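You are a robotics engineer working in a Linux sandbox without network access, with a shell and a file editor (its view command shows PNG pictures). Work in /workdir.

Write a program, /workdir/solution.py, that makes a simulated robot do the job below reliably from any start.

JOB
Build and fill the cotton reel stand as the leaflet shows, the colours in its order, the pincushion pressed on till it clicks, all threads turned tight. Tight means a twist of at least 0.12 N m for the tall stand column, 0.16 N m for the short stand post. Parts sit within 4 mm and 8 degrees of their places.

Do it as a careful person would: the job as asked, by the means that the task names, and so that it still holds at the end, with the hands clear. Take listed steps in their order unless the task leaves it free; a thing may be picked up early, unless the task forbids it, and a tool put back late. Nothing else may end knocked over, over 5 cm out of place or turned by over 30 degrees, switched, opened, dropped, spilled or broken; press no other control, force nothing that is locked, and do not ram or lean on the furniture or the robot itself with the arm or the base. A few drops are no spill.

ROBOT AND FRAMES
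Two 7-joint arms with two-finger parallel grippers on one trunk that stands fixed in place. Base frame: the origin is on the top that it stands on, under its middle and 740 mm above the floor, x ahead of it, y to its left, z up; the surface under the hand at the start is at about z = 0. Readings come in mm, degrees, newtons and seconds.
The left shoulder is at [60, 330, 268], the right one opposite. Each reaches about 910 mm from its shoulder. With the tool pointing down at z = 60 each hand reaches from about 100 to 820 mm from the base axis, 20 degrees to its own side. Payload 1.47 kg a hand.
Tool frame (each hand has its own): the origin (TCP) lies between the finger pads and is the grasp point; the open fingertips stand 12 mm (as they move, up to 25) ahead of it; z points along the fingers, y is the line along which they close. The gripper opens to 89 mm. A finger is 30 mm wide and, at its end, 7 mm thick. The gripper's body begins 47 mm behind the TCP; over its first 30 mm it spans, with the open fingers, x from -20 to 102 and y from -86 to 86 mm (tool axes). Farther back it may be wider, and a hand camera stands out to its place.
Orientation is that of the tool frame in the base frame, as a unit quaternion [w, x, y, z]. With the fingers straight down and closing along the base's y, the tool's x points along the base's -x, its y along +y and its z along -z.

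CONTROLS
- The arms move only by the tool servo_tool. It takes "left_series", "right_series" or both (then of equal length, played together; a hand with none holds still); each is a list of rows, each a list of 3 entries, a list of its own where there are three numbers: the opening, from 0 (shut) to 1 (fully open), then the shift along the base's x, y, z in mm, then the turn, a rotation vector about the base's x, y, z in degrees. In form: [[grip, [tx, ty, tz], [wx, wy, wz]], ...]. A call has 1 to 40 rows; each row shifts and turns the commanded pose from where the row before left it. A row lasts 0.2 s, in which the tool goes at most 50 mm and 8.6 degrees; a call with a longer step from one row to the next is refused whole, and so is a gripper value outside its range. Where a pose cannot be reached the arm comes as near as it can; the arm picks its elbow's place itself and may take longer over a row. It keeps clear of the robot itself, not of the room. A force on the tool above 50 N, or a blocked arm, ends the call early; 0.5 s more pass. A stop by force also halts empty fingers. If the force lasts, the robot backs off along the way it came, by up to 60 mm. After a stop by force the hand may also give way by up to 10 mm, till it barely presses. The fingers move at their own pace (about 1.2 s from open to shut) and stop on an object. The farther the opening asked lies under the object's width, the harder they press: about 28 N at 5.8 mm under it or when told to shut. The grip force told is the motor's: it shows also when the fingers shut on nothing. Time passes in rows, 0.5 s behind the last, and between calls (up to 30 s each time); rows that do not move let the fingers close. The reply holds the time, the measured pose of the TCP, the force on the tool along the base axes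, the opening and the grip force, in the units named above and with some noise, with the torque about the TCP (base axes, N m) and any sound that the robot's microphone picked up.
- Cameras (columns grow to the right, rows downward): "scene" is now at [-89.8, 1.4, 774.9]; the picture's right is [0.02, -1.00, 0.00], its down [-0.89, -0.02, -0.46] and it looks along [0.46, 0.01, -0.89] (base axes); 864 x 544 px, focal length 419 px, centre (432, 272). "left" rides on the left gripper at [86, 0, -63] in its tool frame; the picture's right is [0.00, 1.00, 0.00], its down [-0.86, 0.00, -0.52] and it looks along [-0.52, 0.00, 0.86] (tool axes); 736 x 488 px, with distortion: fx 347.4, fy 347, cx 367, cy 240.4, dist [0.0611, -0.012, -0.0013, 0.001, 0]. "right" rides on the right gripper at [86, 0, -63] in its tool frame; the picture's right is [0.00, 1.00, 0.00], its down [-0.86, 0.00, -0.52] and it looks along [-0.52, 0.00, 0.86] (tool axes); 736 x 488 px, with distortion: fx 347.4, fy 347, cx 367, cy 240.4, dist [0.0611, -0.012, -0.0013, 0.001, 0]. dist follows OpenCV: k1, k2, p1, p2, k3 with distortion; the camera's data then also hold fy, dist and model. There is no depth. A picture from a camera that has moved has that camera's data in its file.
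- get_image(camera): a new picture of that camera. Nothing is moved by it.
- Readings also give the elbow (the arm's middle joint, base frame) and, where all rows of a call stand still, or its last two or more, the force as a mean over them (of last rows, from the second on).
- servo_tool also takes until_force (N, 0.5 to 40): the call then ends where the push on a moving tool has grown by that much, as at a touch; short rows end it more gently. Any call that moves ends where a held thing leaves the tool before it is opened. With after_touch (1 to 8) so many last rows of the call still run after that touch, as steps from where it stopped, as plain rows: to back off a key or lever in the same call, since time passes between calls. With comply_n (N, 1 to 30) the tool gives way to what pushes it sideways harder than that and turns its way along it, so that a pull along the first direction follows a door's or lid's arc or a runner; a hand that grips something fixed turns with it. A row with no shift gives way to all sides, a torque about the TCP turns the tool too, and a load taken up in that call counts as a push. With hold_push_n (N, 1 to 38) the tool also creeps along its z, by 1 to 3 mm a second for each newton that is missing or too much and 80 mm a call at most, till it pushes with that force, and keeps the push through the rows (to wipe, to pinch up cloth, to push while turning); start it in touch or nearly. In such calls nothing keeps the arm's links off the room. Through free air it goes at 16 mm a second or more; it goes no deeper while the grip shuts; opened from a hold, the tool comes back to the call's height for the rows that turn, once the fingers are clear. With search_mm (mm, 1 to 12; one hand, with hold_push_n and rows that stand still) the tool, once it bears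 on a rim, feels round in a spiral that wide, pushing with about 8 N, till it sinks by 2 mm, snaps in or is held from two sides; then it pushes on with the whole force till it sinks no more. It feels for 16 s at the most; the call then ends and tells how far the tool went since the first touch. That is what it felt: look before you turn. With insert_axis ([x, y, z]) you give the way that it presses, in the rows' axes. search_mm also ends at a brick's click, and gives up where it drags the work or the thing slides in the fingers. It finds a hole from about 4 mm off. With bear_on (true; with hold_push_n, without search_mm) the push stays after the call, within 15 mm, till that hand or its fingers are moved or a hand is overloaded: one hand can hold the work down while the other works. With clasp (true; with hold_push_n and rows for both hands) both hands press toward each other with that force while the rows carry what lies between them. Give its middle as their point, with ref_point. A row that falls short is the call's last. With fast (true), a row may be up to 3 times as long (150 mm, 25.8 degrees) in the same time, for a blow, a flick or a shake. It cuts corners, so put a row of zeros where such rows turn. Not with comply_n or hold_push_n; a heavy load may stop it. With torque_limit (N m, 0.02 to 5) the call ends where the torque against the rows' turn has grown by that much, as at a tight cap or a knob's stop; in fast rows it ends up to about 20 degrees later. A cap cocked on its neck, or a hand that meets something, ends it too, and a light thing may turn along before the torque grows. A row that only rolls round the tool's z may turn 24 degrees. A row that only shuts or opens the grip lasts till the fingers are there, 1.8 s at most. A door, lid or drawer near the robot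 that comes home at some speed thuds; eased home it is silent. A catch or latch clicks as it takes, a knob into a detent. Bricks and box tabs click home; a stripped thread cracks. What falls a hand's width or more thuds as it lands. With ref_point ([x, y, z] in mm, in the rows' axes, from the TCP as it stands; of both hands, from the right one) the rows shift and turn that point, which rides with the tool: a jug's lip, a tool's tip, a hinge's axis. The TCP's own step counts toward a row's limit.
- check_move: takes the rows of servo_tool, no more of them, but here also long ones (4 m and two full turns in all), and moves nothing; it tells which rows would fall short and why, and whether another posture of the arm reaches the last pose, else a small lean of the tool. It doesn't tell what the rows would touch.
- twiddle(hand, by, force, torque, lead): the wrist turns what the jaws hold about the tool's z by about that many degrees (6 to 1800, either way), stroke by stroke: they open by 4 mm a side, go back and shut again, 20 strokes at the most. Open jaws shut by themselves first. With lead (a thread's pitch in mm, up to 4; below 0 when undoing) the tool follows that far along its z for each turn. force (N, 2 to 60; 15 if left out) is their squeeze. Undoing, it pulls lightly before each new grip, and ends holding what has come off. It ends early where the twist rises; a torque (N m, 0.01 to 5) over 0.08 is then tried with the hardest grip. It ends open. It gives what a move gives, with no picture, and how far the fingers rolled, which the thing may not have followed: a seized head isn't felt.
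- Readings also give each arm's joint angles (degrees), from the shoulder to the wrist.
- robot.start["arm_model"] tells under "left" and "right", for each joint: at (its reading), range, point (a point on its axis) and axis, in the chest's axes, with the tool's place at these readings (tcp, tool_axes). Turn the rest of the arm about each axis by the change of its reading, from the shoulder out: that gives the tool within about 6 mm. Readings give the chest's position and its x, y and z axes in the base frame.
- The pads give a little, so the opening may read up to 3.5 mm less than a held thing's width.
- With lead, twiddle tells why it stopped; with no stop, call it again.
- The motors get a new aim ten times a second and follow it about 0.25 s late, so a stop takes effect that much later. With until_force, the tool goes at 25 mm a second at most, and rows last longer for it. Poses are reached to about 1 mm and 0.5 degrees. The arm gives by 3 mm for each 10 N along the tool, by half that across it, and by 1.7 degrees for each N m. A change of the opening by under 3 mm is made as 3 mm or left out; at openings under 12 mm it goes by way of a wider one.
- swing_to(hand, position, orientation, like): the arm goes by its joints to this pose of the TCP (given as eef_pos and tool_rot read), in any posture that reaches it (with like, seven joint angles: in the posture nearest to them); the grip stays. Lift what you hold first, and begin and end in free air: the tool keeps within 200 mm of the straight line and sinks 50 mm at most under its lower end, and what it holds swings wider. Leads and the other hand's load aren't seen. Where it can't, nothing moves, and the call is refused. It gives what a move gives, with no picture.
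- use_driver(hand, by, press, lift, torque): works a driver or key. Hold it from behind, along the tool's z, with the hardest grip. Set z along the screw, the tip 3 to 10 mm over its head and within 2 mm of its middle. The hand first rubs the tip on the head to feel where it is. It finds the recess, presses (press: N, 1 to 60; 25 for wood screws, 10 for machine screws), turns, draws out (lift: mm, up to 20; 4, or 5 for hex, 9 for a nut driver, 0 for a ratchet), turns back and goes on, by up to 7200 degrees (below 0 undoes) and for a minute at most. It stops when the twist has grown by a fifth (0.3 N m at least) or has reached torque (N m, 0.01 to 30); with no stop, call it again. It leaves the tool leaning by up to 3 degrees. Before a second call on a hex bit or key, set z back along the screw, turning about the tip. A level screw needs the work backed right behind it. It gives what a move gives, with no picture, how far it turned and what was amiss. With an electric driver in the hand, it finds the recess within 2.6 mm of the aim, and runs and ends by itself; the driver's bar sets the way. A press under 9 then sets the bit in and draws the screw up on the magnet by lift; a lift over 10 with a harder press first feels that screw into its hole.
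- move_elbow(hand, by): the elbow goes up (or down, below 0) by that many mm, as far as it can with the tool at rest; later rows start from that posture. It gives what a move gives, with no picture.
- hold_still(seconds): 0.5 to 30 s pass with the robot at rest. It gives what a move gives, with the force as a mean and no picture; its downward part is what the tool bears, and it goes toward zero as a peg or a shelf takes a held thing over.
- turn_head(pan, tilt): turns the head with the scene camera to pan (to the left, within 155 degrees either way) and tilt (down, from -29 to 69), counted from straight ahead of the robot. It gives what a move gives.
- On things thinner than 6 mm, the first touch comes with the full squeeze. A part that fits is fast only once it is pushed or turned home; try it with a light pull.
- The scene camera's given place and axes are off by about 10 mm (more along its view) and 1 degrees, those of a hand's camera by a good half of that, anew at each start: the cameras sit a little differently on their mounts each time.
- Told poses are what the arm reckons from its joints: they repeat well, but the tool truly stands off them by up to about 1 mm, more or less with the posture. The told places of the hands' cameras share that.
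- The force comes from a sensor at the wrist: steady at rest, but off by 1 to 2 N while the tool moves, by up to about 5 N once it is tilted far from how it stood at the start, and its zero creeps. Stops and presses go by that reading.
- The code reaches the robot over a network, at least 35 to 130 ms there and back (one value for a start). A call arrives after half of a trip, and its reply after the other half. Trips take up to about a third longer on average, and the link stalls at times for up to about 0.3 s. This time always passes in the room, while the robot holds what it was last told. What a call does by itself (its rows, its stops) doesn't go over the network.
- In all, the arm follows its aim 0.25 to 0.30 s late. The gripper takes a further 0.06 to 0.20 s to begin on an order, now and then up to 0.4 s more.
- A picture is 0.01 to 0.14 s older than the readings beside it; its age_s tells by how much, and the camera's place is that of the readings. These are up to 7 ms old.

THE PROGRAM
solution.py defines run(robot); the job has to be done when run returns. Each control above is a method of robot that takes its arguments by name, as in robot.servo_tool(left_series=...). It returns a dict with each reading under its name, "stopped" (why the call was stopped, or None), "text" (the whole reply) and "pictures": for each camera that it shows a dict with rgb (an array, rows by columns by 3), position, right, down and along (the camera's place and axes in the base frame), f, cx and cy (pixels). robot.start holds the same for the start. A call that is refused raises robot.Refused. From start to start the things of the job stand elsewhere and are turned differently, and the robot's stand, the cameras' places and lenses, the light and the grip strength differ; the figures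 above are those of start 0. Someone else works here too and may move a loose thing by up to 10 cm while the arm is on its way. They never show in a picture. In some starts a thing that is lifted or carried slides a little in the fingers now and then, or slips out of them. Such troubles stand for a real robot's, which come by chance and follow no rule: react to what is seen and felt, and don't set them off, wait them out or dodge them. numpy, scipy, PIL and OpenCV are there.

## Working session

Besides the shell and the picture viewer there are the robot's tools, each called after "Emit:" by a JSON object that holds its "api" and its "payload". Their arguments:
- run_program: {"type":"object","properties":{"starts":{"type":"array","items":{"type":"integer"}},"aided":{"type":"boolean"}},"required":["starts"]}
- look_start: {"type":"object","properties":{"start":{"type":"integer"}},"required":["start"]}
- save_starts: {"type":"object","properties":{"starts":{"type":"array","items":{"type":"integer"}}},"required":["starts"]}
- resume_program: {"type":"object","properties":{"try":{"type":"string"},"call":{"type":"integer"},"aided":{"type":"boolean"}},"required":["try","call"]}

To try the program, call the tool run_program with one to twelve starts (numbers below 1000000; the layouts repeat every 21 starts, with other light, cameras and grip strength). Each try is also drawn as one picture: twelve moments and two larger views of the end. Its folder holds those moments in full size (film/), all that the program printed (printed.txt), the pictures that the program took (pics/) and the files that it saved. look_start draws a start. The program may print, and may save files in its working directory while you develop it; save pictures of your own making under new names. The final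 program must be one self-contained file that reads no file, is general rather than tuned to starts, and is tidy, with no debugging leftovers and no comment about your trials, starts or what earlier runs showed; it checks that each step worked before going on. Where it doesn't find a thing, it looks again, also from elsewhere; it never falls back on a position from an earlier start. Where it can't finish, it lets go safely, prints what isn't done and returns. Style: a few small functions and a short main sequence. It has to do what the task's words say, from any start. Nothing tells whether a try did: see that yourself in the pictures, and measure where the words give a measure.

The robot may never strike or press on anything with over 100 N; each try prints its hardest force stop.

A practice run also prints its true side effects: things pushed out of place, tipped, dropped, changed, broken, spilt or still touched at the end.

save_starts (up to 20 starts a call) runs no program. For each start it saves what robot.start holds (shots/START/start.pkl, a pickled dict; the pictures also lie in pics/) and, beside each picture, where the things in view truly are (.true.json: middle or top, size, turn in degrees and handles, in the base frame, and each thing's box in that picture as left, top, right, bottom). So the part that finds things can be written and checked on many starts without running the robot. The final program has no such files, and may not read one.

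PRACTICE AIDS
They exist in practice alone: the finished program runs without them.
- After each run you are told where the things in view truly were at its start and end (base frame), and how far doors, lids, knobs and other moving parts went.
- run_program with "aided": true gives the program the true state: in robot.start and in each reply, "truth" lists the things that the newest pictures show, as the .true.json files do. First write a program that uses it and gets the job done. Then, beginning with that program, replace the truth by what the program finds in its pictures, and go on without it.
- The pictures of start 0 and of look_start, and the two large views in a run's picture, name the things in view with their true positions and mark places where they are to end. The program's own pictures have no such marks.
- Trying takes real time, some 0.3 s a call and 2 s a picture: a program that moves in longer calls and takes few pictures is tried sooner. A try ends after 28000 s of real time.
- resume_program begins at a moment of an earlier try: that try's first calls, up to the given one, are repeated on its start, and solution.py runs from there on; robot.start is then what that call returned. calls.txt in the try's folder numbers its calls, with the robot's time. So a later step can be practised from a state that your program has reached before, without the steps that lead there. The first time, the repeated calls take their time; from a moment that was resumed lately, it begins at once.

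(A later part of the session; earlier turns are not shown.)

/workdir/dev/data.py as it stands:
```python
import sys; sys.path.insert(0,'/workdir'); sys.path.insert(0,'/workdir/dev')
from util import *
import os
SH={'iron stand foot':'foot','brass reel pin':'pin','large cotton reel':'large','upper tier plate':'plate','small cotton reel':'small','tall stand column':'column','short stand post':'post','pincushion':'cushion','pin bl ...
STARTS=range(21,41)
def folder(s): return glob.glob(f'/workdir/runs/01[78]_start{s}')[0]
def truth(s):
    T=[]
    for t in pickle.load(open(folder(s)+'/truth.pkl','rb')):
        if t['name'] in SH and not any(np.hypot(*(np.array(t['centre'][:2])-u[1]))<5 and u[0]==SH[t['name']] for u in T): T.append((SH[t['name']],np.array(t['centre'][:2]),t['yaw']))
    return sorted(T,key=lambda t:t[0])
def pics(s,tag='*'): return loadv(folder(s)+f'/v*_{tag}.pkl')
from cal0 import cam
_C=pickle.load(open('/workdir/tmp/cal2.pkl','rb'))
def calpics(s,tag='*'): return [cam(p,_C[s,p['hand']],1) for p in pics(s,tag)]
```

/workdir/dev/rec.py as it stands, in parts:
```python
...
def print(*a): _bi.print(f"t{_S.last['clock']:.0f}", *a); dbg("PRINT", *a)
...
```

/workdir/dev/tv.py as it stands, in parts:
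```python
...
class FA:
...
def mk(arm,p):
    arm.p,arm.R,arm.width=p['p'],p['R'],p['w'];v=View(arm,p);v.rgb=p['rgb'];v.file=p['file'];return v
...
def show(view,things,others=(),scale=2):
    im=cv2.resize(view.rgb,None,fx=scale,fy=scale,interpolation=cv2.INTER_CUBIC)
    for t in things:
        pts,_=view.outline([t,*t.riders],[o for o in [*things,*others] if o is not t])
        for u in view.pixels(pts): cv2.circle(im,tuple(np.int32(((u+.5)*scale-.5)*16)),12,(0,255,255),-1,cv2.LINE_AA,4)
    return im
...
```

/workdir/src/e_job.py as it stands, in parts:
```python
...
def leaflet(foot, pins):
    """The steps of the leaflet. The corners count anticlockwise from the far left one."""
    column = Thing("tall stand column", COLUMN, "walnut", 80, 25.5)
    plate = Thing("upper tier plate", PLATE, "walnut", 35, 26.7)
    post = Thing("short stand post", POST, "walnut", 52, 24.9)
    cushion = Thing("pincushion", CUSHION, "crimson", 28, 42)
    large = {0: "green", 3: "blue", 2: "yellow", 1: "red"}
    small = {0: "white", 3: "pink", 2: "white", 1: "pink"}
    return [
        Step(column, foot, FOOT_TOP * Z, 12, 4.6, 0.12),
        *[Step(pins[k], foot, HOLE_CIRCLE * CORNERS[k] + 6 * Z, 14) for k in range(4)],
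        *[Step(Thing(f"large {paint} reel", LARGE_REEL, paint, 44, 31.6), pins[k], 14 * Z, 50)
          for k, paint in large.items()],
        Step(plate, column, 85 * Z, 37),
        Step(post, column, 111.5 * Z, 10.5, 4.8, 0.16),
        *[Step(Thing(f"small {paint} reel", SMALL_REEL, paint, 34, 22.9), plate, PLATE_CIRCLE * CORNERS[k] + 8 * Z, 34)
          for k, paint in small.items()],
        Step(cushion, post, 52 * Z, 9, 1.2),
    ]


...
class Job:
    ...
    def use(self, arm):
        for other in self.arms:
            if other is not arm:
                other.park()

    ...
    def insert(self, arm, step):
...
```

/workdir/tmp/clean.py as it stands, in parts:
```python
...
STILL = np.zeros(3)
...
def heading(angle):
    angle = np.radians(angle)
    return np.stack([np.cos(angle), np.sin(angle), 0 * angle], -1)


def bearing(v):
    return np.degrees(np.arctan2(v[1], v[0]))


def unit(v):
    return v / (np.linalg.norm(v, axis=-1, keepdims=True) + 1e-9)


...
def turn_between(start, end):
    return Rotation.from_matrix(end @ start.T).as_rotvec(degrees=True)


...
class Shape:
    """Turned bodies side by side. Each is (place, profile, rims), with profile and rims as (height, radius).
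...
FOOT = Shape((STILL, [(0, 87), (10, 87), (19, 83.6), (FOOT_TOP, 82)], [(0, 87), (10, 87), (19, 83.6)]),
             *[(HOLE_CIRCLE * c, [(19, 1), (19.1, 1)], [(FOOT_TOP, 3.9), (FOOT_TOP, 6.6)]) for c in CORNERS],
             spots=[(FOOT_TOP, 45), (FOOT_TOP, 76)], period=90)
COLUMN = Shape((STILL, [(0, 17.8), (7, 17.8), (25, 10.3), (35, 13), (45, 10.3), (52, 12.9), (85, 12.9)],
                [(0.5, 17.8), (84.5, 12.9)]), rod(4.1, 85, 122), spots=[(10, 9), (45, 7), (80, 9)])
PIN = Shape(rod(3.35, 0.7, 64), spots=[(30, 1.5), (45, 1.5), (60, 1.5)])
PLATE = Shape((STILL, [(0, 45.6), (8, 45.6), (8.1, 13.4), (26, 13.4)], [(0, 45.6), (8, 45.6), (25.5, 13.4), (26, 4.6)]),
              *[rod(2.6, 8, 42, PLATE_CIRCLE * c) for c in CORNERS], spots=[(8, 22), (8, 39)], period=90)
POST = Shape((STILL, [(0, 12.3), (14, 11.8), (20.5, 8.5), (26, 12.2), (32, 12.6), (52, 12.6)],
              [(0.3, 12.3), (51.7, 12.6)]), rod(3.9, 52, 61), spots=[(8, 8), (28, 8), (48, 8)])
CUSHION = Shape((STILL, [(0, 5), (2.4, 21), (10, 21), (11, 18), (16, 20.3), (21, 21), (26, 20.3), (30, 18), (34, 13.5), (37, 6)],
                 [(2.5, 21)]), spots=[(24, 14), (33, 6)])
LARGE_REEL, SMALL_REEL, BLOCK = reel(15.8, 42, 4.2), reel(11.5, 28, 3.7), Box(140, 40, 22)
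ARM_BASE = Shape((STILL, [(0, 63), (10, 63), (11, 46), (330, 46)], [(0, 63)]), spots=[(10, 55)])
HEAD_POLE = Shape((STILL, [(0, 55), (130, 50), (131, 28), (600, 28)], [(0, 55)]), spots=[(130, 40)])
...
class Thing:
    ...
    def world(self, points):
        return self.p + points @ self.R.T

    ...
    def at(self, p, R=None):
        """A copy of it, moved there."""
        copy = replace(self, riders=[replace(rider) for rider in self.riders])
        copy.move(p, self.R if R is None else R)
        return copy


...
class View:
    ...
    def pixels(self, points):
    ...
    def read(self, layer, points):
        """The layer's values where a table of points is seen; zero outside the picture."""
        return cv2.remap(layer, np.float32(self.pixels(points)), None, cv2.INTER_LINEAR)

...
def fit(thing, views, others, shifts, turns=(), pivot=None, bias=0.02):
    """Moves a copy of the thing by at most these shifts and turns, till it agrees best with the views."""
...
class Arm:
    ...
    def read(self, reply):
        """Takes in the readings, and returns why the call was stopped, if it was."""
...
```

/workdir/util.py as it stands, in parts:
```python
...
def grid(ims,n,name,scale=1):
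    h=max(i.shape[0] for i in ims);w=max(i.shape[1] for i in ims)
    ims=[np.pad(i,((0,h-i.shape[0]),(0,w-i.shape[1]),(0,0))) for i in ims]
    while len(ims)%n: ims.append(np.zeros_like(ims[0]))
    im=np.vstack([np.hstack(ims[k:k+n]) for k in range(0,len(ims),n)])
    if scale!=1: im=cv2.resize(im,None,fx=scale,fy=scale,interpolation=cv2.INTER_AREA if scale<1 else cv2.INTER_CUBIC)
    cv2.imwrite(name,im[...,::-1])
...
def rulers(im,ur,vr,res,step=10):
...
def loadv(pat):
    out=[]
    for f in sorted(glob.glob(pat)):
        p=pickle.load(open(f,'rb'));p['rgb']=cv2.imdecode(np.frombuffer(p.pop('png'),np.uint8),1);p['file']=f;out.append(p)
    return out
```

View /workdir/tmp/a.png

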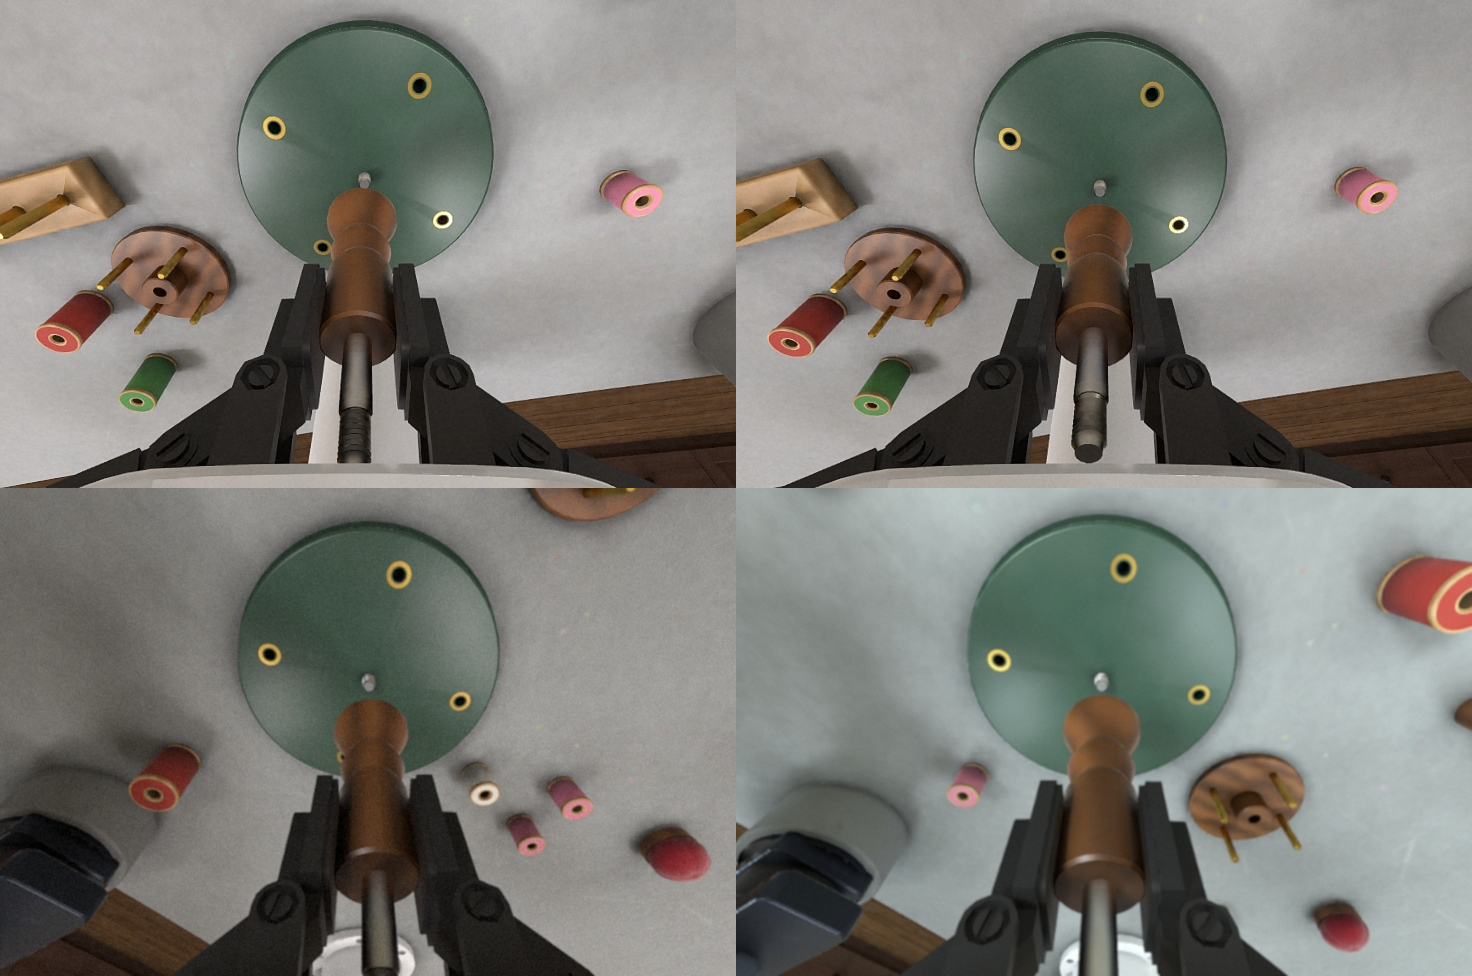

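```bash
cd /workdir && cat > dev/th.py <<'E'
import sys; sys.path.insert(0,'/workdir'); sys.path.insert(0,'/workdir/dev')
from util import loadv,grid
exec(open('/workdir/dev/tv.py').read().split("if __name__")[0])
def thing(name,p,R):
    for k,(sh,paint,g,w) in {'tall':(COLUMN,'walnut',80,25.5),'brass':(PIN,'brass',63,6.7),'large':(LARGE_REEL,0,44,31.6),'upper':(PLATE,'walnut',35,26.7),'short':(POST,'walnut',52,24.9),'small':(SMALL_REEL,0,34,22.9),'pincush':(CUSHION,'crimson',28,42),'foot':(FOOT,'iron',0,0),'pin block':(BLOCK,'beech',0,0),'arm':(ARM_BASE,'white',0,0),'head':(HEAD_POLE,'iron',0,0)}.items():
        if name.startswith(k): return Thing(name,sh,paint or name.split()[1],g,w,p,R)
def view(p):
    a=FA();a.mount=p['mount'];return mk(a,p)
KIND = {FOOT: 'iron stand', COLUMN: 'tall', PIN: 'brass', PLATE: 'upper', POST: 'short', CUSHION: 'pincush', LARGE_REEL: 'large', SMALL_REEL: 'small', BLOCK: 'pin block'}
def true(t,p):
    c=t.world(t.shape.height/2*Z);T=[u for u in p['truth'] if u['name'].startswith(KIND[t.shape])]
    if not T: return None,None
    u=min(T,key=lambda u:np.linalg.norm(u['centre']-c));return u['centre']-c,u['tilt']
def held(p):
    T=[thing(*t) for t in p['things'] if t[0]==p['load'][0]]
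    return min(T,key=lambda t:np.linalg.norm(t.p-p['p']+40*Z))
if __name__=='__main__':
  np.set_printoptions(precision=1)
  for pat in sys.argv[1:]:
    for p in loadv(f'/workdir/runs/{pat}*/v*.pkl'):
        if not p.get('load'): continue
        v=view(p);t=held(p);x,y=heading(bearing(v.R[:,1])+90),v.R[:,1];B=np.array([x,y,Z]);piv=v.p+12*v.R[:,2]
        d,tilt=true(t,p);line=f"{p['file'][-19:-4]} {t.name[:9]:9} true {None if d is None else B@d} {tilt}"
        for sh,tu in (([2*x,2*y],[]),([1.5*x,2*y,10*Z],[]),([1.5*x,2*y,10*Z],[10*y])):
            m=fit(t,[v],[],sh,tu,pivot=piv);line+=f" | {B@(m.thing.p-t.p)} {turn_between(t.R,m.thing.R)@y:.1f} e{m.edge:.2f}"
        print(line)
E
python3 dev/th.py 019
```

```text
start42/v0091_r tall stan true [-1.6  0.1 -0. ] 0 | [-0.1  0.   0. ] 0.0 e0.48 | [-0.6  0.1 -0.5] 0.0 e0.49 | [-1.1 -0.1  0.3] -1.0 e0.50
start42/v0127_l brass pin true [ 0.1  0.1 -0. ] 0 | [-1.6 -0.5 -0. ] 0.0 e0.62 | [-0.1 -0.4  1.2] 0.0 e0.66 | [ 1.5 -0.5  3.2] 1.9 e0.60
start42/v0156_l brass pin true [ 0.2 -0.1  0.6] 0 | [-2.  -0.4 -0. ] 0.0 e0.61 | [-0.3 -0.5  1.6] 0.0 e0.69 | [-0.2 -0.5  1.6] -0.1 e0.69
start42/v0185_l brass pin true [-0.7 -0.7  0.5] 0 | [-1.7 -0.7 -0. ] 0.0 e0.62 | [ 1.  -0.5  4.8] 0.0 e0.66 | [ 0.9 -0.5  4.1] 1.2 e0.67
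start42/v0214_l brass pin true [-0.9 -0.3  0.5] 0 | [-2.  -0.5 -0. ] 0.0 e0.74 | [-0.7 -0.6  1.4] 0.0 e0.73 | [-0.5 -0.6  1.8] -0.6 e0.74
start42/v0240_l large gre true [ 0.4 -0.2  0.4] 0 | [ 0.9 -0.3  0. ] 0.0 e0.62 | [-0.2 -0.3 -0.9] 0.0 e0.65 | [-0.4 -0.3 -0.1] -3.1 e0.70
start42/v0271_r large blu true [-1.5 -0.2 -0.3] 0 | [0.1 0.1 0. ] 0.0 e0.48 | [-1.5  0.1 -1.6] 0.0 e0.59 | [-2.   0.1 -1.1] -2.6 e0.65
start42/v0301_l large yel true [ 0.3 -0.4  0.1] 0 | [ 0.3 -0.7 -0. ] 0.0 e0.59 | [-0.2 -0.7 -0.4] 0.0 e0.60 | [-0.6 -0.7  0.2] -3.1 e0.63
start42/v0332_r large red true [-1.4 -0.2 -0.3] 0 | [0.1 0.  0. ] 0.0 e0.55 | [-0.8  0.  -0.7] 0.0 e0.58 | [-1.8  0.  -0.7] -3.4 e0.65
start42/v0379_l upper tie true [ 0.2 -0.6 -0.1] 0 | [ 0.2 -0.5 -0. ] 0.0 e0.50 | [ 0.2 -0.5  0. ] 0.0 e0.50 | [ 0.2 -0.5 -0.1] 0.3 e0.50
start42/v0405_l short sta true [ 0.6 -0.2 -0.2] 0 | [ 1.2 -0.3  0. ] 0.0 e0.34 | [-1.  -0.3 -1.6] 0.0 e0.46 | [-1.2 -0.3 -1.1] -0.9 e0.47
start42/v0437_l small whi true [-1.6 -0.1  0.3] 1 | [-0.9 -0.3  0. ] 0.0 e0.47 | [-1.4 -0.2 -0.4] 0.0 e0.50 | [-2.4 -0.3  0.4] -5.2 e0.63
start42/v0467_r small pin true [-0.3 -0.4  0.3] 0 | [-0.8 -0.2 -0. ] 0.0 e0.60 | [-1.4 -0.2 -0.7] 0.0 e0.62 | [-1.6 -0.2 -0.4] -0.8 e0.63
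start42/v0493_r small whi true [-1.9  0.4 -0. ] 0 | [-0.7 -0.  -0. ] 0.0 e0.54 | [-0.5 -0.   0.2] 0.0 e0.54 | [-2.   0.1 -0.4] -4.3 e0.59
start42/v0519_r small pin true [-0.8 -0.2 -0.2] 0 | [-0.1 -0.1  0. ] 0.0 e0.56 | [-1.1 -0.  -1. ] 0.0 e0.59 | [-1.5 -0.  -0.5] -3.0 e0.59
start42/v0545_r pincushio true None None | [-0.6  0.1  0. ] 0.0 e0.62 | [-1.5  0.2 -1.3] 0.0 e0.69 | [-1.2  0.2 -1.3] 1.0 e0.69
start43/v0092_r tall stan true [ 0.9 -0.4 -0.1] 0 | [ 2.  -0.3 -0. ] 0.0 e0.41 | [ 0.2 -0.7 -1.8] 0.0 e0.45 | [-0.  -0.7 -1.8] -0.2 e0.45
start43/v0128_l brass pin true [-0.6 -0.2  0.1] 0 | [-1.4  0.   0. ] 0.0 e0.71 | [-0.2 -0.   1.1] 0.0 e0.72 | [1.4 0.  3.1] 1.9 e0.68
start43/v0157_l brass pin true [-0.9 -0.6 -0.4] 0 | [-1.6 -0.2  0. ] 0.0 e0.71 | [-0.6 -0.3  1. ] 0.0 e0.71 | [-0.6 -0.3  1.3] -0.5 e0.71
start43/v0191_r brass pin true [-1.4 -0.3 -0.3] 0 | [-1.3 -0.3 -0. ] 0.0 e0.59 | [ 1.  -0.1  4.8] 0.0 e0.59 | [ 1.2 -0.1  4.5] 1.6 e0.63
start43/v0221_l brass pin true [-1.6 -0.3 -0.5] 0 | [-1.8 -0.  -0. ] 0.0 e0.76 | [-0.7 -0.1  1.1] 0.0 e0.77 | [-0.6 -0.1  1.4] -0.4 e0.77
start43/v0247_l large gre true [-1.2  0.   0.1] 0 | [ 0.6 -0.4 -0. ] 0.0 e0.61 | [-0.6 -0.3 -1. ] 0.0 e0.68 | [-0.8 -0.4 -0.2] -2.9 e0.71
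start43/v0278_r large blu true [-1.1 -0.4 -0.3] 0 | [ 0.1 -0.1 -0. ] 0.0 e0.48 | [-1.1 -0.1 -1.3] 0.0 e0.56 | [-1.5 -0.1 -0.7] -2.7 e0.63
start43/v0304_r large yel true [-1.1 -0.4 -0.6] 0 | [ 0.9 -0.4 -0. ] 0.0 e0.52 | [-0.5 -0.5 -1.2] 0.0 e0.56 | [-0.7 -0.4 -0.5] -2.3 e0.59
start43/v0335_l large red true [ 0.2 -0.3 -0.1] 0 | [ 1.3 -0.3 -0. ] 0.0 e0.59 | [-0.  -0.3 -1.2] 0.0 e0.68 | [-0.3 -0.3 -0.6] -2.7 e0.74
start43/v0365_r upper tie true [-0.8 -0.2 -0.2] 0 | [ 0.2 -0.   0. ] 0.0 e0.49 | [-0.  -0.1 -0.3] 0.0 e0.51 | [ 0.1 -0.1 -0.5] 0.4 e0.51
start43/v0391_r short sta true [-0.8  0.4 -0.5] 0 | [ 0.4 -0.   0. ] 0.0 e0.39 | [-0.8 -0.1 -1. ] 0.0 e0.42 | [-1.1 -0.  -0.5] -1.1 e0.43
start43/v0428_l small whi true [-1.3 -0.  -0. ] 0 | [-0.1 -0.2 -0. ] 0.0 e0.43 | [-1.5 -0.1 -1.1] 0.0 e0.55 | [-1.9 -0.3 -0.1] -4.5 e0.66
start43/v0454_l small pin true [-1.4 -0.3 -0.7] 0 | [ 0.1 -0.3  0. ] 0.0 e0.42 | [-1.3 -0.2 -1.4] 0.0 e0.53 | [-1.5 -0.2 -0.4] -4.5 e0.60
start44/v0088_l tall stan true [ 0.7  0.3 -5.6] 1 | [ 1.6 -0.3  0. ] 0.0 e0.36 | [-0.1 -0.6 -6.3] 0.0 e0.48 | [-0.  -0.5 -5.7] -0.4 e0.49
start44/v0152_l tall stan true [-1.9  0.2 -5. ] 8 | [-1.7  0.2  0. ] 0.0 e0.25 | [ 0.1  0.2 -5.6] 0.0 e0.29 | [-10.4  -0.3  -4.1] -8.1 e0.48
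start44/v0216_l tall stan true [-0.5  0.3 -4.5] 10 | [ 0.9 -0.1  0. ] 0.0 e0.23 | [-0.6  0.  -1.9] 0.0 e0.25 | [-11.9   0.5  -5.1] -10.0 e0.50
start45/v0092_r tall stan true [-0.2  0.6  0.1] 0 | [-0.3 -0.  -0. ] 0.0 e0.50 | [-0.8 -0.1 -0.5] 0.0 e0.52 | [-0.9 -0.   0.3] -0.8 e0.54
start45/v0124_r brass pin true [0.8 0.9 0.5] 0 | [-1.  -0.1 -0. ] 0.0 e0.57 | [-1.3 -0.1 -0.4] 0.0 e0.58 | [-0.9 -0.   0.3] -0.6 e0.58
start45/v0150_r brass pin true [0.  0.9 0.6] 0 | [-1.   0.2 -0. ] 0.0 e0.59 | [-0.   0.1  2.1] 0.0 e0.65 | [-0.   0.1  2. ] 0.3 e0.65
start45/v0183_l brass pin true [-1.1 -0.  -0.2] 0 | [-1.3  0.5  0. ] 0.0 e0.75 | [-0.4  0.3  1.6] 0.0 e0.76 | [-1.5  0.3  0.3] -1.3 e0.78
start45/v0209_l brass pin true [-0.4 -0.4  0.3] 0 | [-0.7  0.1  0. ] 0.0 e0.77 | [-0.1  0.2  1.5] 0.0 e0.78 | [-3.2  0.5 -2.6] -3.6 e0.82
start45/v0239_r large gre true [1.3 0.1 0.4] 0 | [0.4 0.3 0. ] 0.0 e0.58 | [0.5 0.3 0.1] 0.0 e0.58 | [0.1 0.3 0.6] -2.4 e0.63
start45/v0265_r large blu true [-0.2  0.5  1. ] 0 | [ 0.2 -0.1  0. ] 0.0 e0.58 | [-0.3 -0.1 -0.5] 0.0 e0.60 | [-0.4 -0.1  0.3] -2.4 e0.69
start45/v0294_l large yel true [ 0.5 -0.1  0.1] 0 | [0.5 0.  0. ] 0.0 e0.60 | [-0.4  0.3 -1. ] 0.0 e0.63 | [-0.5  0.2  0.1] -2.9 e0.65
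start45/v0320_l large red true [-0.7 -0.1  0.9] 0 | [ 0.5  0.4 -0. ] 0.0 e0.67 | [-0.5  0.5 -0.9] 0.0 e0.71 | [-0.5  0.4 -0. ] -2.6 e0.73
start45/v0350_r upper tie true [ 1.4 -0.3  0.7] 0 | [ 1.   0.4 -0. ] 0.0 e0.48 | [1.3 0.3 0.5] 0.0 e0.51 | [1.5 0.3 0.4] 0.6 e0.53
start45/v0380_l short sta true [-0.3  0.2  0.5] 0 | [ 0.5  0.3 -0. ] 0.0 e0.42 | [-0.6  0.4 -0.9] 0.0 e0.46 | [-0.7  0.4 -0.7] -0.5 e0.47
start45/v0416_r small whi true [-0.   0.9  0.1] 0 | [-0.5  0.1 -0. ] 0.0 e0.54 | [-1.   0.2 -0.5] 0.0 e0.55 | [-1.4  0.3  0.1] -3.8 e0.60
start45/v0442_r small pin true [ 1.3 -0.7  0.2] 0 | [0.9 0.3 0. ] 0.0 e0.50 | [-0.6  0.4 -1.4] 0.0 e0.55 | [-0.3  0.4 -0.1] -3.7 e0.56
start45/v0468_r small whi true [ 0.1 -0.3  0.8] 0 | [-0.3  0.2  0. ] 0.0 e0.59 | [-1.   0.2 -0.6] 0.0 e0.61 | [-1.5  0.5 -0.3] -3.3 e0.66
start45/v0498_l small pin true [-0.4  0.4  0.1] 0 | [0.2 0.2 0. ] 0.0 e0.46 | [-1.3  0.3 -1.4] 0.0 e0.55 | [-1.4  0.2 -0.5] -3.8 e0.62
```

```bash
cd /workdir && cat > dev/to.py <<'E'
import sys
exec(open('/workdir/dev/th.py').read().split("if __name__=='__main__':\n  np.set")[0])
def crop(v,t,S=5,half=(70,90)):
    im=show(v,[t],scale=S);raw=cv2.resize(v.rgb,None,fx=S,fy=S,interpolation=cv2.INTER_CUBIC)
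    c=np.int32(v.pixels(t.world(t.shape.height/2*Z))*S)
    f=lambda im:np.pad(im,((1000,1000),(1000,1000),(0,0)))[c[1]+1000-half[1]*S:c[1]+1000+half[1]*S,c[0]+1000-half[0]*S:c[0]+1000+half[0]*S]
    return f(raw),f(im)
if __name__=='__main__':
    ims=[]
    for f in sys.argv[1:]:
        p=loadv('/workdir/runs/'+f+'*')[0];v=view(p);t=held(p);x,y=heading(bearing(v.R[:,1])+90),v.R[:,1]
        m=fit(t,[v],[],[2*x,2*y]);ims+=crop(v,m.thing,4,(60,105))
    grid(ims,4,'/workdir/tmp/a.png')
E
python3 dev/to.py 019_start45/v0209 019_start45/v0320 019_start45/v0498 019_start45/v0380
```

```text
(no output)
```

View /workdir/tmp/a.png

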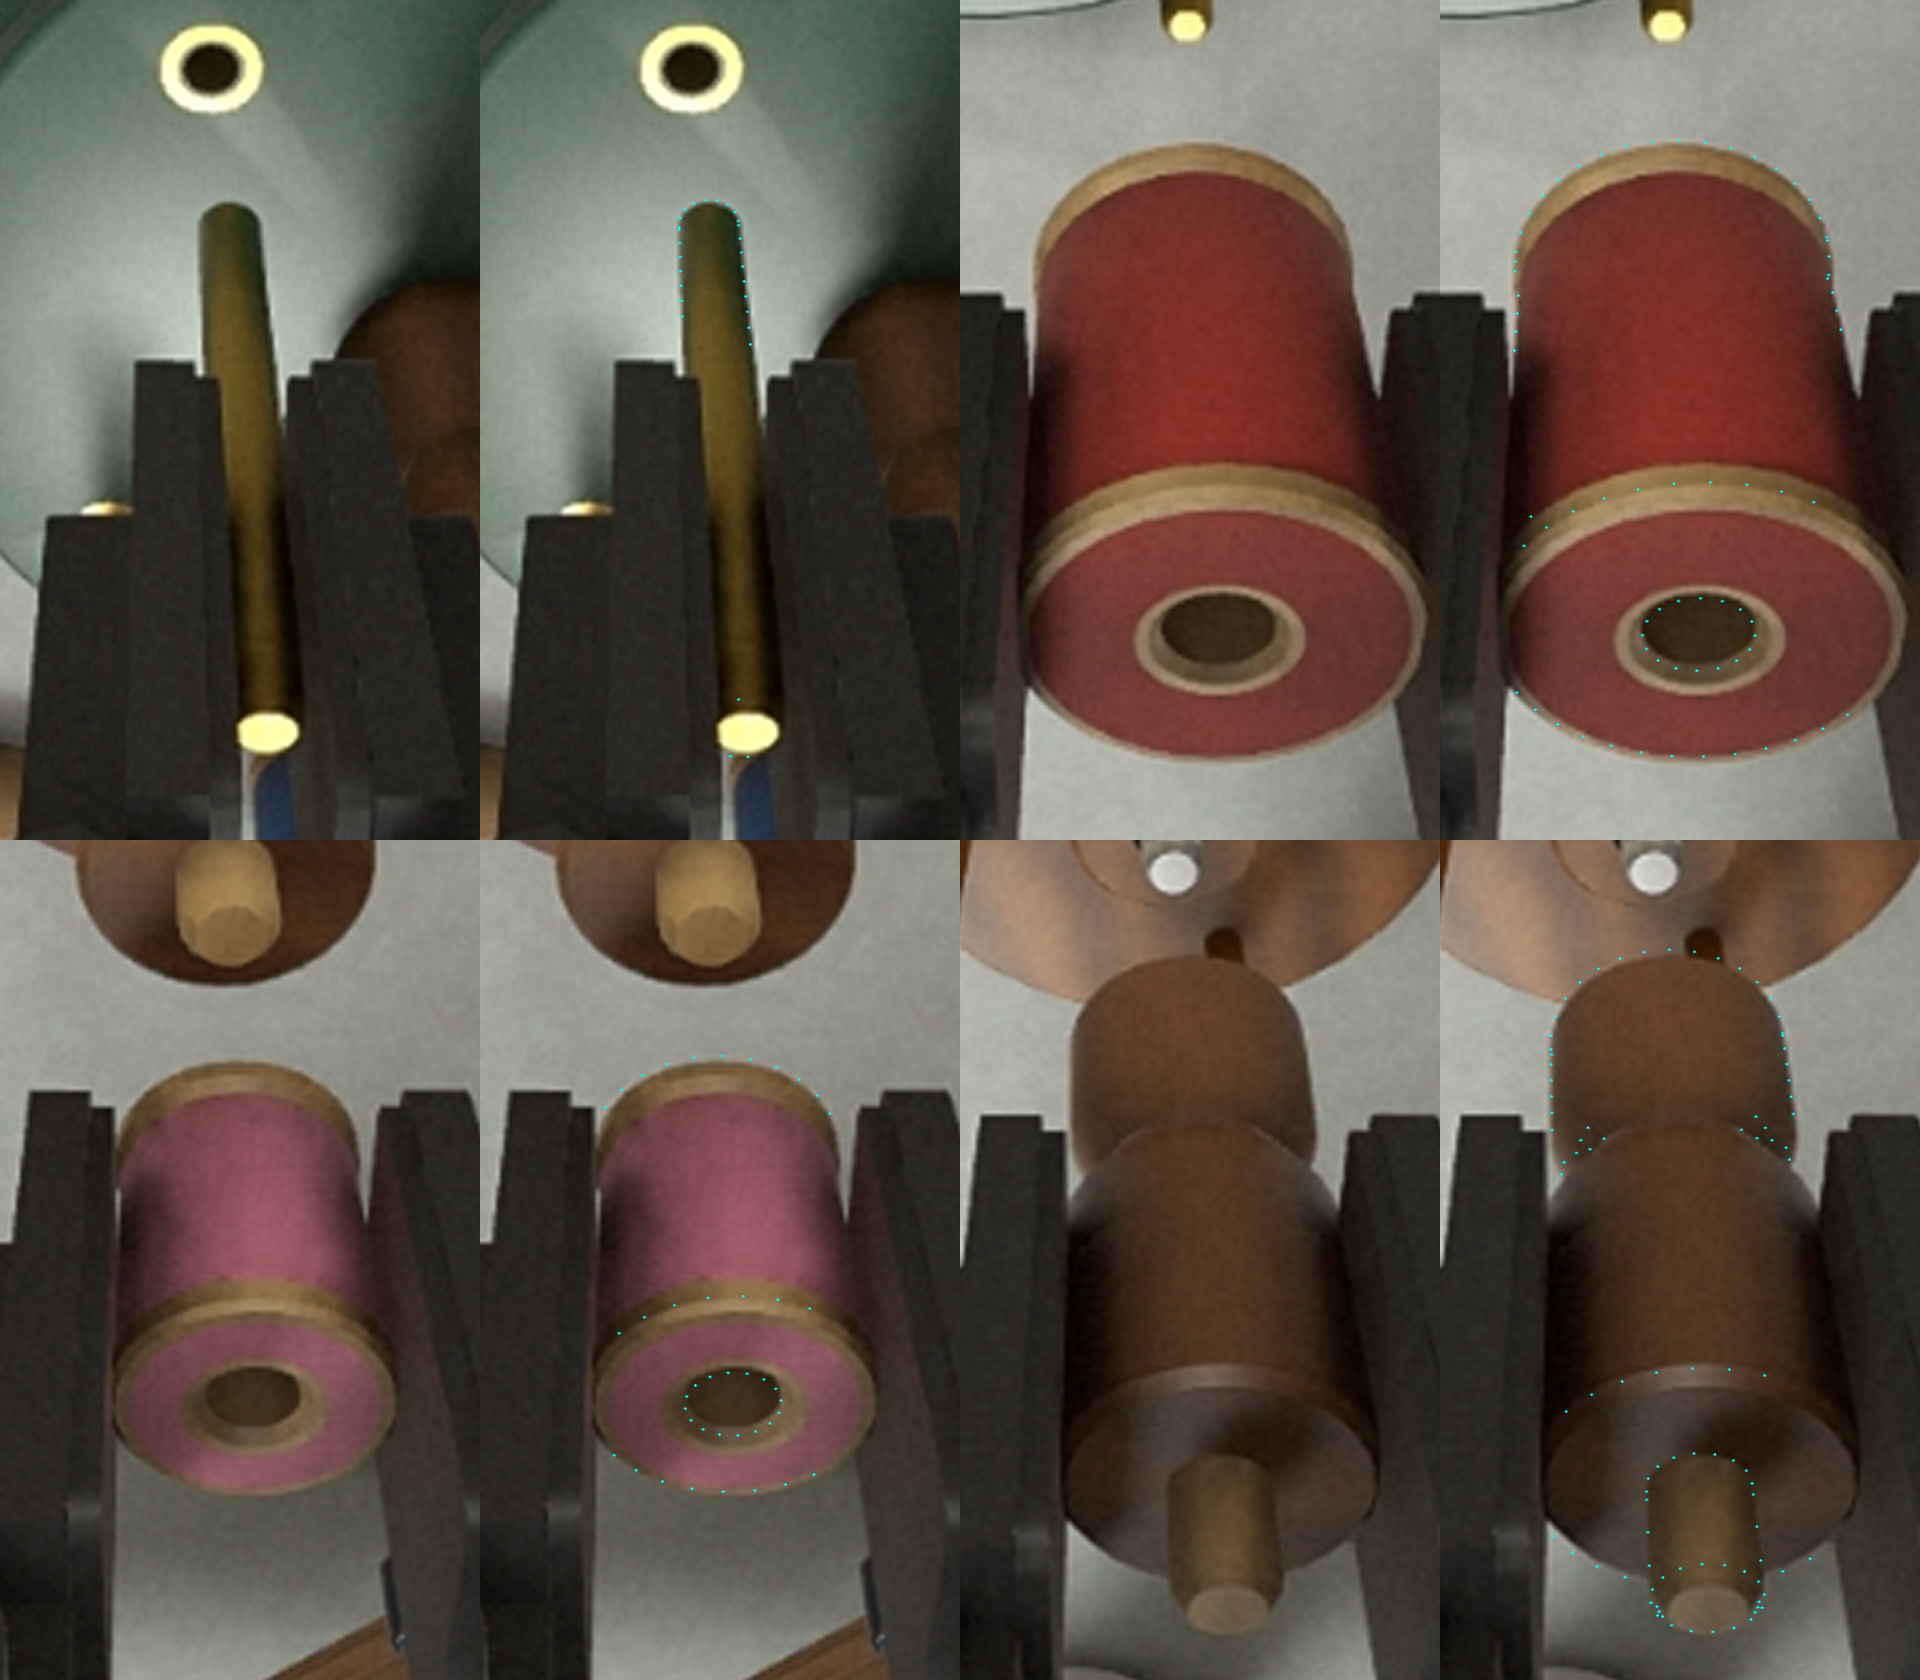

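```bash
cd /workdir && cat > dev/hough.py <<'E'
import sys
exec(open('/workdir/dev/th.py').read().split("if __name__=='__main__':\n  np.set")[0])
import matplotlib; matplotlib.use('Agg'); import matplotlib.pyplot as plt
def scan(v,t,zs,rs,angles):
    out=np.zeros((len(zs),len(rs)))
    a=heading(bearing(v.R[:,0])+angles)
    for i,z in enumerate(zs):
        P=t.p+rs[:,None,None]*a+z*Z;al=np.cross(Z,a)
        d=unit(v.pixels(P+al)-v.pixels(P));dx,dy=d[...,0],d[...,1]
        out[i]=(v.read(v.edges,P)*np.stack([dy*dy-dx*dx,-2*dx*dy],-1)).sum(2).mean(1)
    return out
G={}
for p in loadv('/workdir/runs/019*/v*.pkl'):
    if not p.get('load') or 'start44' in p['file']: continue
    v=view(p);t=held(p);x,y=heading(bearing(v.R[:,1])+90),v.R[:,1]
    m=fit(t,[v],[],[2*x,2*y]);d,_=true(t,p)
    G.setdefault(t.name.split()[0],[]).append((v,t,(m.thing.p-t.p)@y,0 if d is None else d@x,x,y))
import pickle
for k,L in G.items():
    sh=L[0][1].shape
    if k in('large','small'):
        # x from the circles of the label
        top=Shape((STILL,[(0,sh.radius),(sh.height,sh.radius)],[(sh.height,r) for r in ((14.7,6.3) if k=='large' else (10.4,5.6))]),spots=[(sh.height,8)])
        for i,(v,t,dy,dx,x,y) in enumerate(L):
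            m=fit(replace(t,shape=top),[v],[],[3*x,2*y],bias=0);print(k,round((m.thing.p-t.p)@x,1),round(dx,1),round(m.edge,2),end=' | ')
            L[i]=(v,t,(m.thing.p-t.p)@y,(m.thing.p-t.p)@x,x,y)
        print()
fig,ax=plt.subplots(2,6,figsize=(20,16))
for j,k in enumerate(('large','small','brass','short','tall','pincushion')):
    L=G[k];sh=L[0][1].shape;zs=np.arange(-3,sh.height+3,.2);rs=np.arange(1,sh.radius+2,.1)
    for i,ang in enumerate((np.linspace(-65,65,27),np.linspace(115,245,27))):
        H=np.mean([scan(v,t.at(t.p+dx*x+dy*y),zs,rs,ang) for v,t,dy,dx,x,y in L],0)
        ax[i,j].imshow(H,origin='lower',extent=(rs[0],rs[-1],zs[0],zs[-1]),aspect='auto',vmin=0,vmax=.8);ax[i,j].set_title(k+' '+str(len(L))+(' near',' far')[i])
        from scipy.ndimage import maximum_filter
        pk=np.argwhere((H==maximum_filter(H,(9,13)))&(H>.25));print(k,('near','far')[i],[(round(zs[a],1),round(rs[b],1),round(H[a,b],2)) for a,b in pk])
plt.tight_layout();plt.savefig('/workdir/tmp/a.png',dpi=80)
E
python3 dev/hough.py 2>&1 | sed 's/np.float64//g'
```

```text
Traceback (most recent call last):
  File "/workdir/dev/hough.py", line 3, in <module>
    import matplotlib; matplotlib.use('Agg'); import matplotlib.pyplot as plt
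    ^^^^^^^^^^^^^^^^^
ModuleNotFoundError: No module named 'matplotlib'
```

```bash
cd /workdir && python3 - <<'E'
s=open('dev/hough.py').read()
s=s.replace("import matplotlib; matplotlib.use('Agg'); import matplotlib.pyplot as plt\n","from util import rulers\n")
s=s.replace("fig,ax=plt.subplots(2,6,figsize=(20,16))\n","ims=[]\n")
s=s.replace("        ax[i,j].imshow(H,origin='lower',extent=(rs[0],rs[-1],zs[0],zs[-1]),aspect='auto',vmin=0,vmax=.8);ax[i,j].set_title(k+' '+str(len(L))+(' near',' far')[i])\n","        im=cv2.applyColorMap(np.uint8(np.clip(H[::-1]/.8,0,1)*255),cv2.COLORMAP_INFERNO)[...,::-1];im=cv2.resize(im,None,fx=1,fy=2);ims.append(rulers(im,(rs[0],rs[-1]),(zs[0],zs[-1]),.1,5))\n")
s=s.replace("plt.tight_layout();plt.savefig('/workdir/tmp/a.png',dpi=80)","h=max(len(i) for i in ims[:8]);cv2.imwrite('/workdir/tmp/a.png',np.hstack([np.pad(i,((h-len(i),0),(0,8),(0,0)),constant_values=255) for i in ims[:8]+ims[10:]])[...,::-1])")
open('dev/hough.py','w').write(s)
E
python3 dev/hough.py 2>&1 | sed 's/np.float64//g; s/((/(/g; s/), (/,/g; s/))/)/g'
```

```text
large -0.3 0.4 0.67 | large -0.9 -1.5 0.6 | large -0.9 0.3 0.57 | large -0.8 -1.4 0.63 | large -0.5 -1.2 0.67 | large -0.5 -1.1 0.61 | large 0.5 -1.1 0.51 | large 0.5 0.2 0.68 | large -0.6 1.3 0.64 | large -0.7 -0.2 0.68 | large -0.6 0.5 0.59 | large -0.5 -0.7 0.7 | 
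small -2.2 -1.6 0.61 | small -1.8 -0.3 0.47 | small -1.2 -1.9 0.56 | small -1.0 -0.8 0.5 | small -1.4 -1.3 0.67 | small -0.8 -1.4 0.46 | small -1.4 -0.0 0.71 | small -0.3 1.3 0.47 | small -1.1 0.1 0.7 | small -0.9 -0.4 0.49 | 
large near [(0.0,15.9,0.62),3.4,15.0,0.63),28.6,4.8,0.3),32.0,3.3,0.31),33.4,6.0,0.31),38.0,15.2,0.61),40.6,15.7,0.44),41.0,4.4,0.79),41.8,14.4,0.63),44.2,1.0,0.28)]
large far [(37.0,1.0,0.3),40.6,4.3,0.73),41.8,6.5,0.63),41.8,14.5,0.69)]
small near [(-0.4,11.2,0.66),3.6,10.9,0.48),16.8,1.4,0.26),21.8,8.0,0.37),26.2,10.8,0.49),26.8,3.8,0.79),27.8,10.1,0.52),30.0,1.0,0.29)]
small far [(22.8,1.0,0.33),26.4,3.8,0.62),27.0,6.0,0.52),28.4,10.0,0.6)]
brass near [(1.2,2.8,0.72),63.8,2.0,0.44)]
brass far [(64.2,1.8,0.4)]
short near [(0.8,12.2,0.48),43.0,1.1,0.31),49.8,1.4,0.4),50.0,12.0,0.37),51.6,4.0,0.41),52.2,11.9,0.4),60.6,2.7,0.39),62.6,1.0,0.27)]
short far [(41.4,1.1,0.33),42.0,3.6,0.28),42.8,2.3,0.26),52.2,10.7,0.41),60.6,2.7,0.5)]
tall near [(0.4,17.6,0.53),23.4,9.9,0.27),25.4,10.7,0.28),43.6,10.1,0.35),44.6,10.7,0.35),49.8,12.8,0.28),75.6,1.6,0.26),78.2,4.7,0.3),83.2,1.5,0.41),84.0,12.0,0.33),86.0,12.8,0.3),108.4,1.0,0.31),109.0,3.5,0.26)]
tall far []
pincushion near [(3.6,20.6,0.81),3.8,13.2,0.32),6.4,15.2,0.36),14.4,19.9,0.64),15.2,22.1,0.4),17.2,21.8,0.44),21.6,22.1,0.32),36.8,1.2,0.47),39.8,1.0,0.34)]
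pincushion far [(26.0,22.0,0.35),32.0,15.1,0.71),33.6,1.0,0.33),34.8,1.1,0.29),38.6,1.0,0.33),38.8,4.5,0.49)]
```

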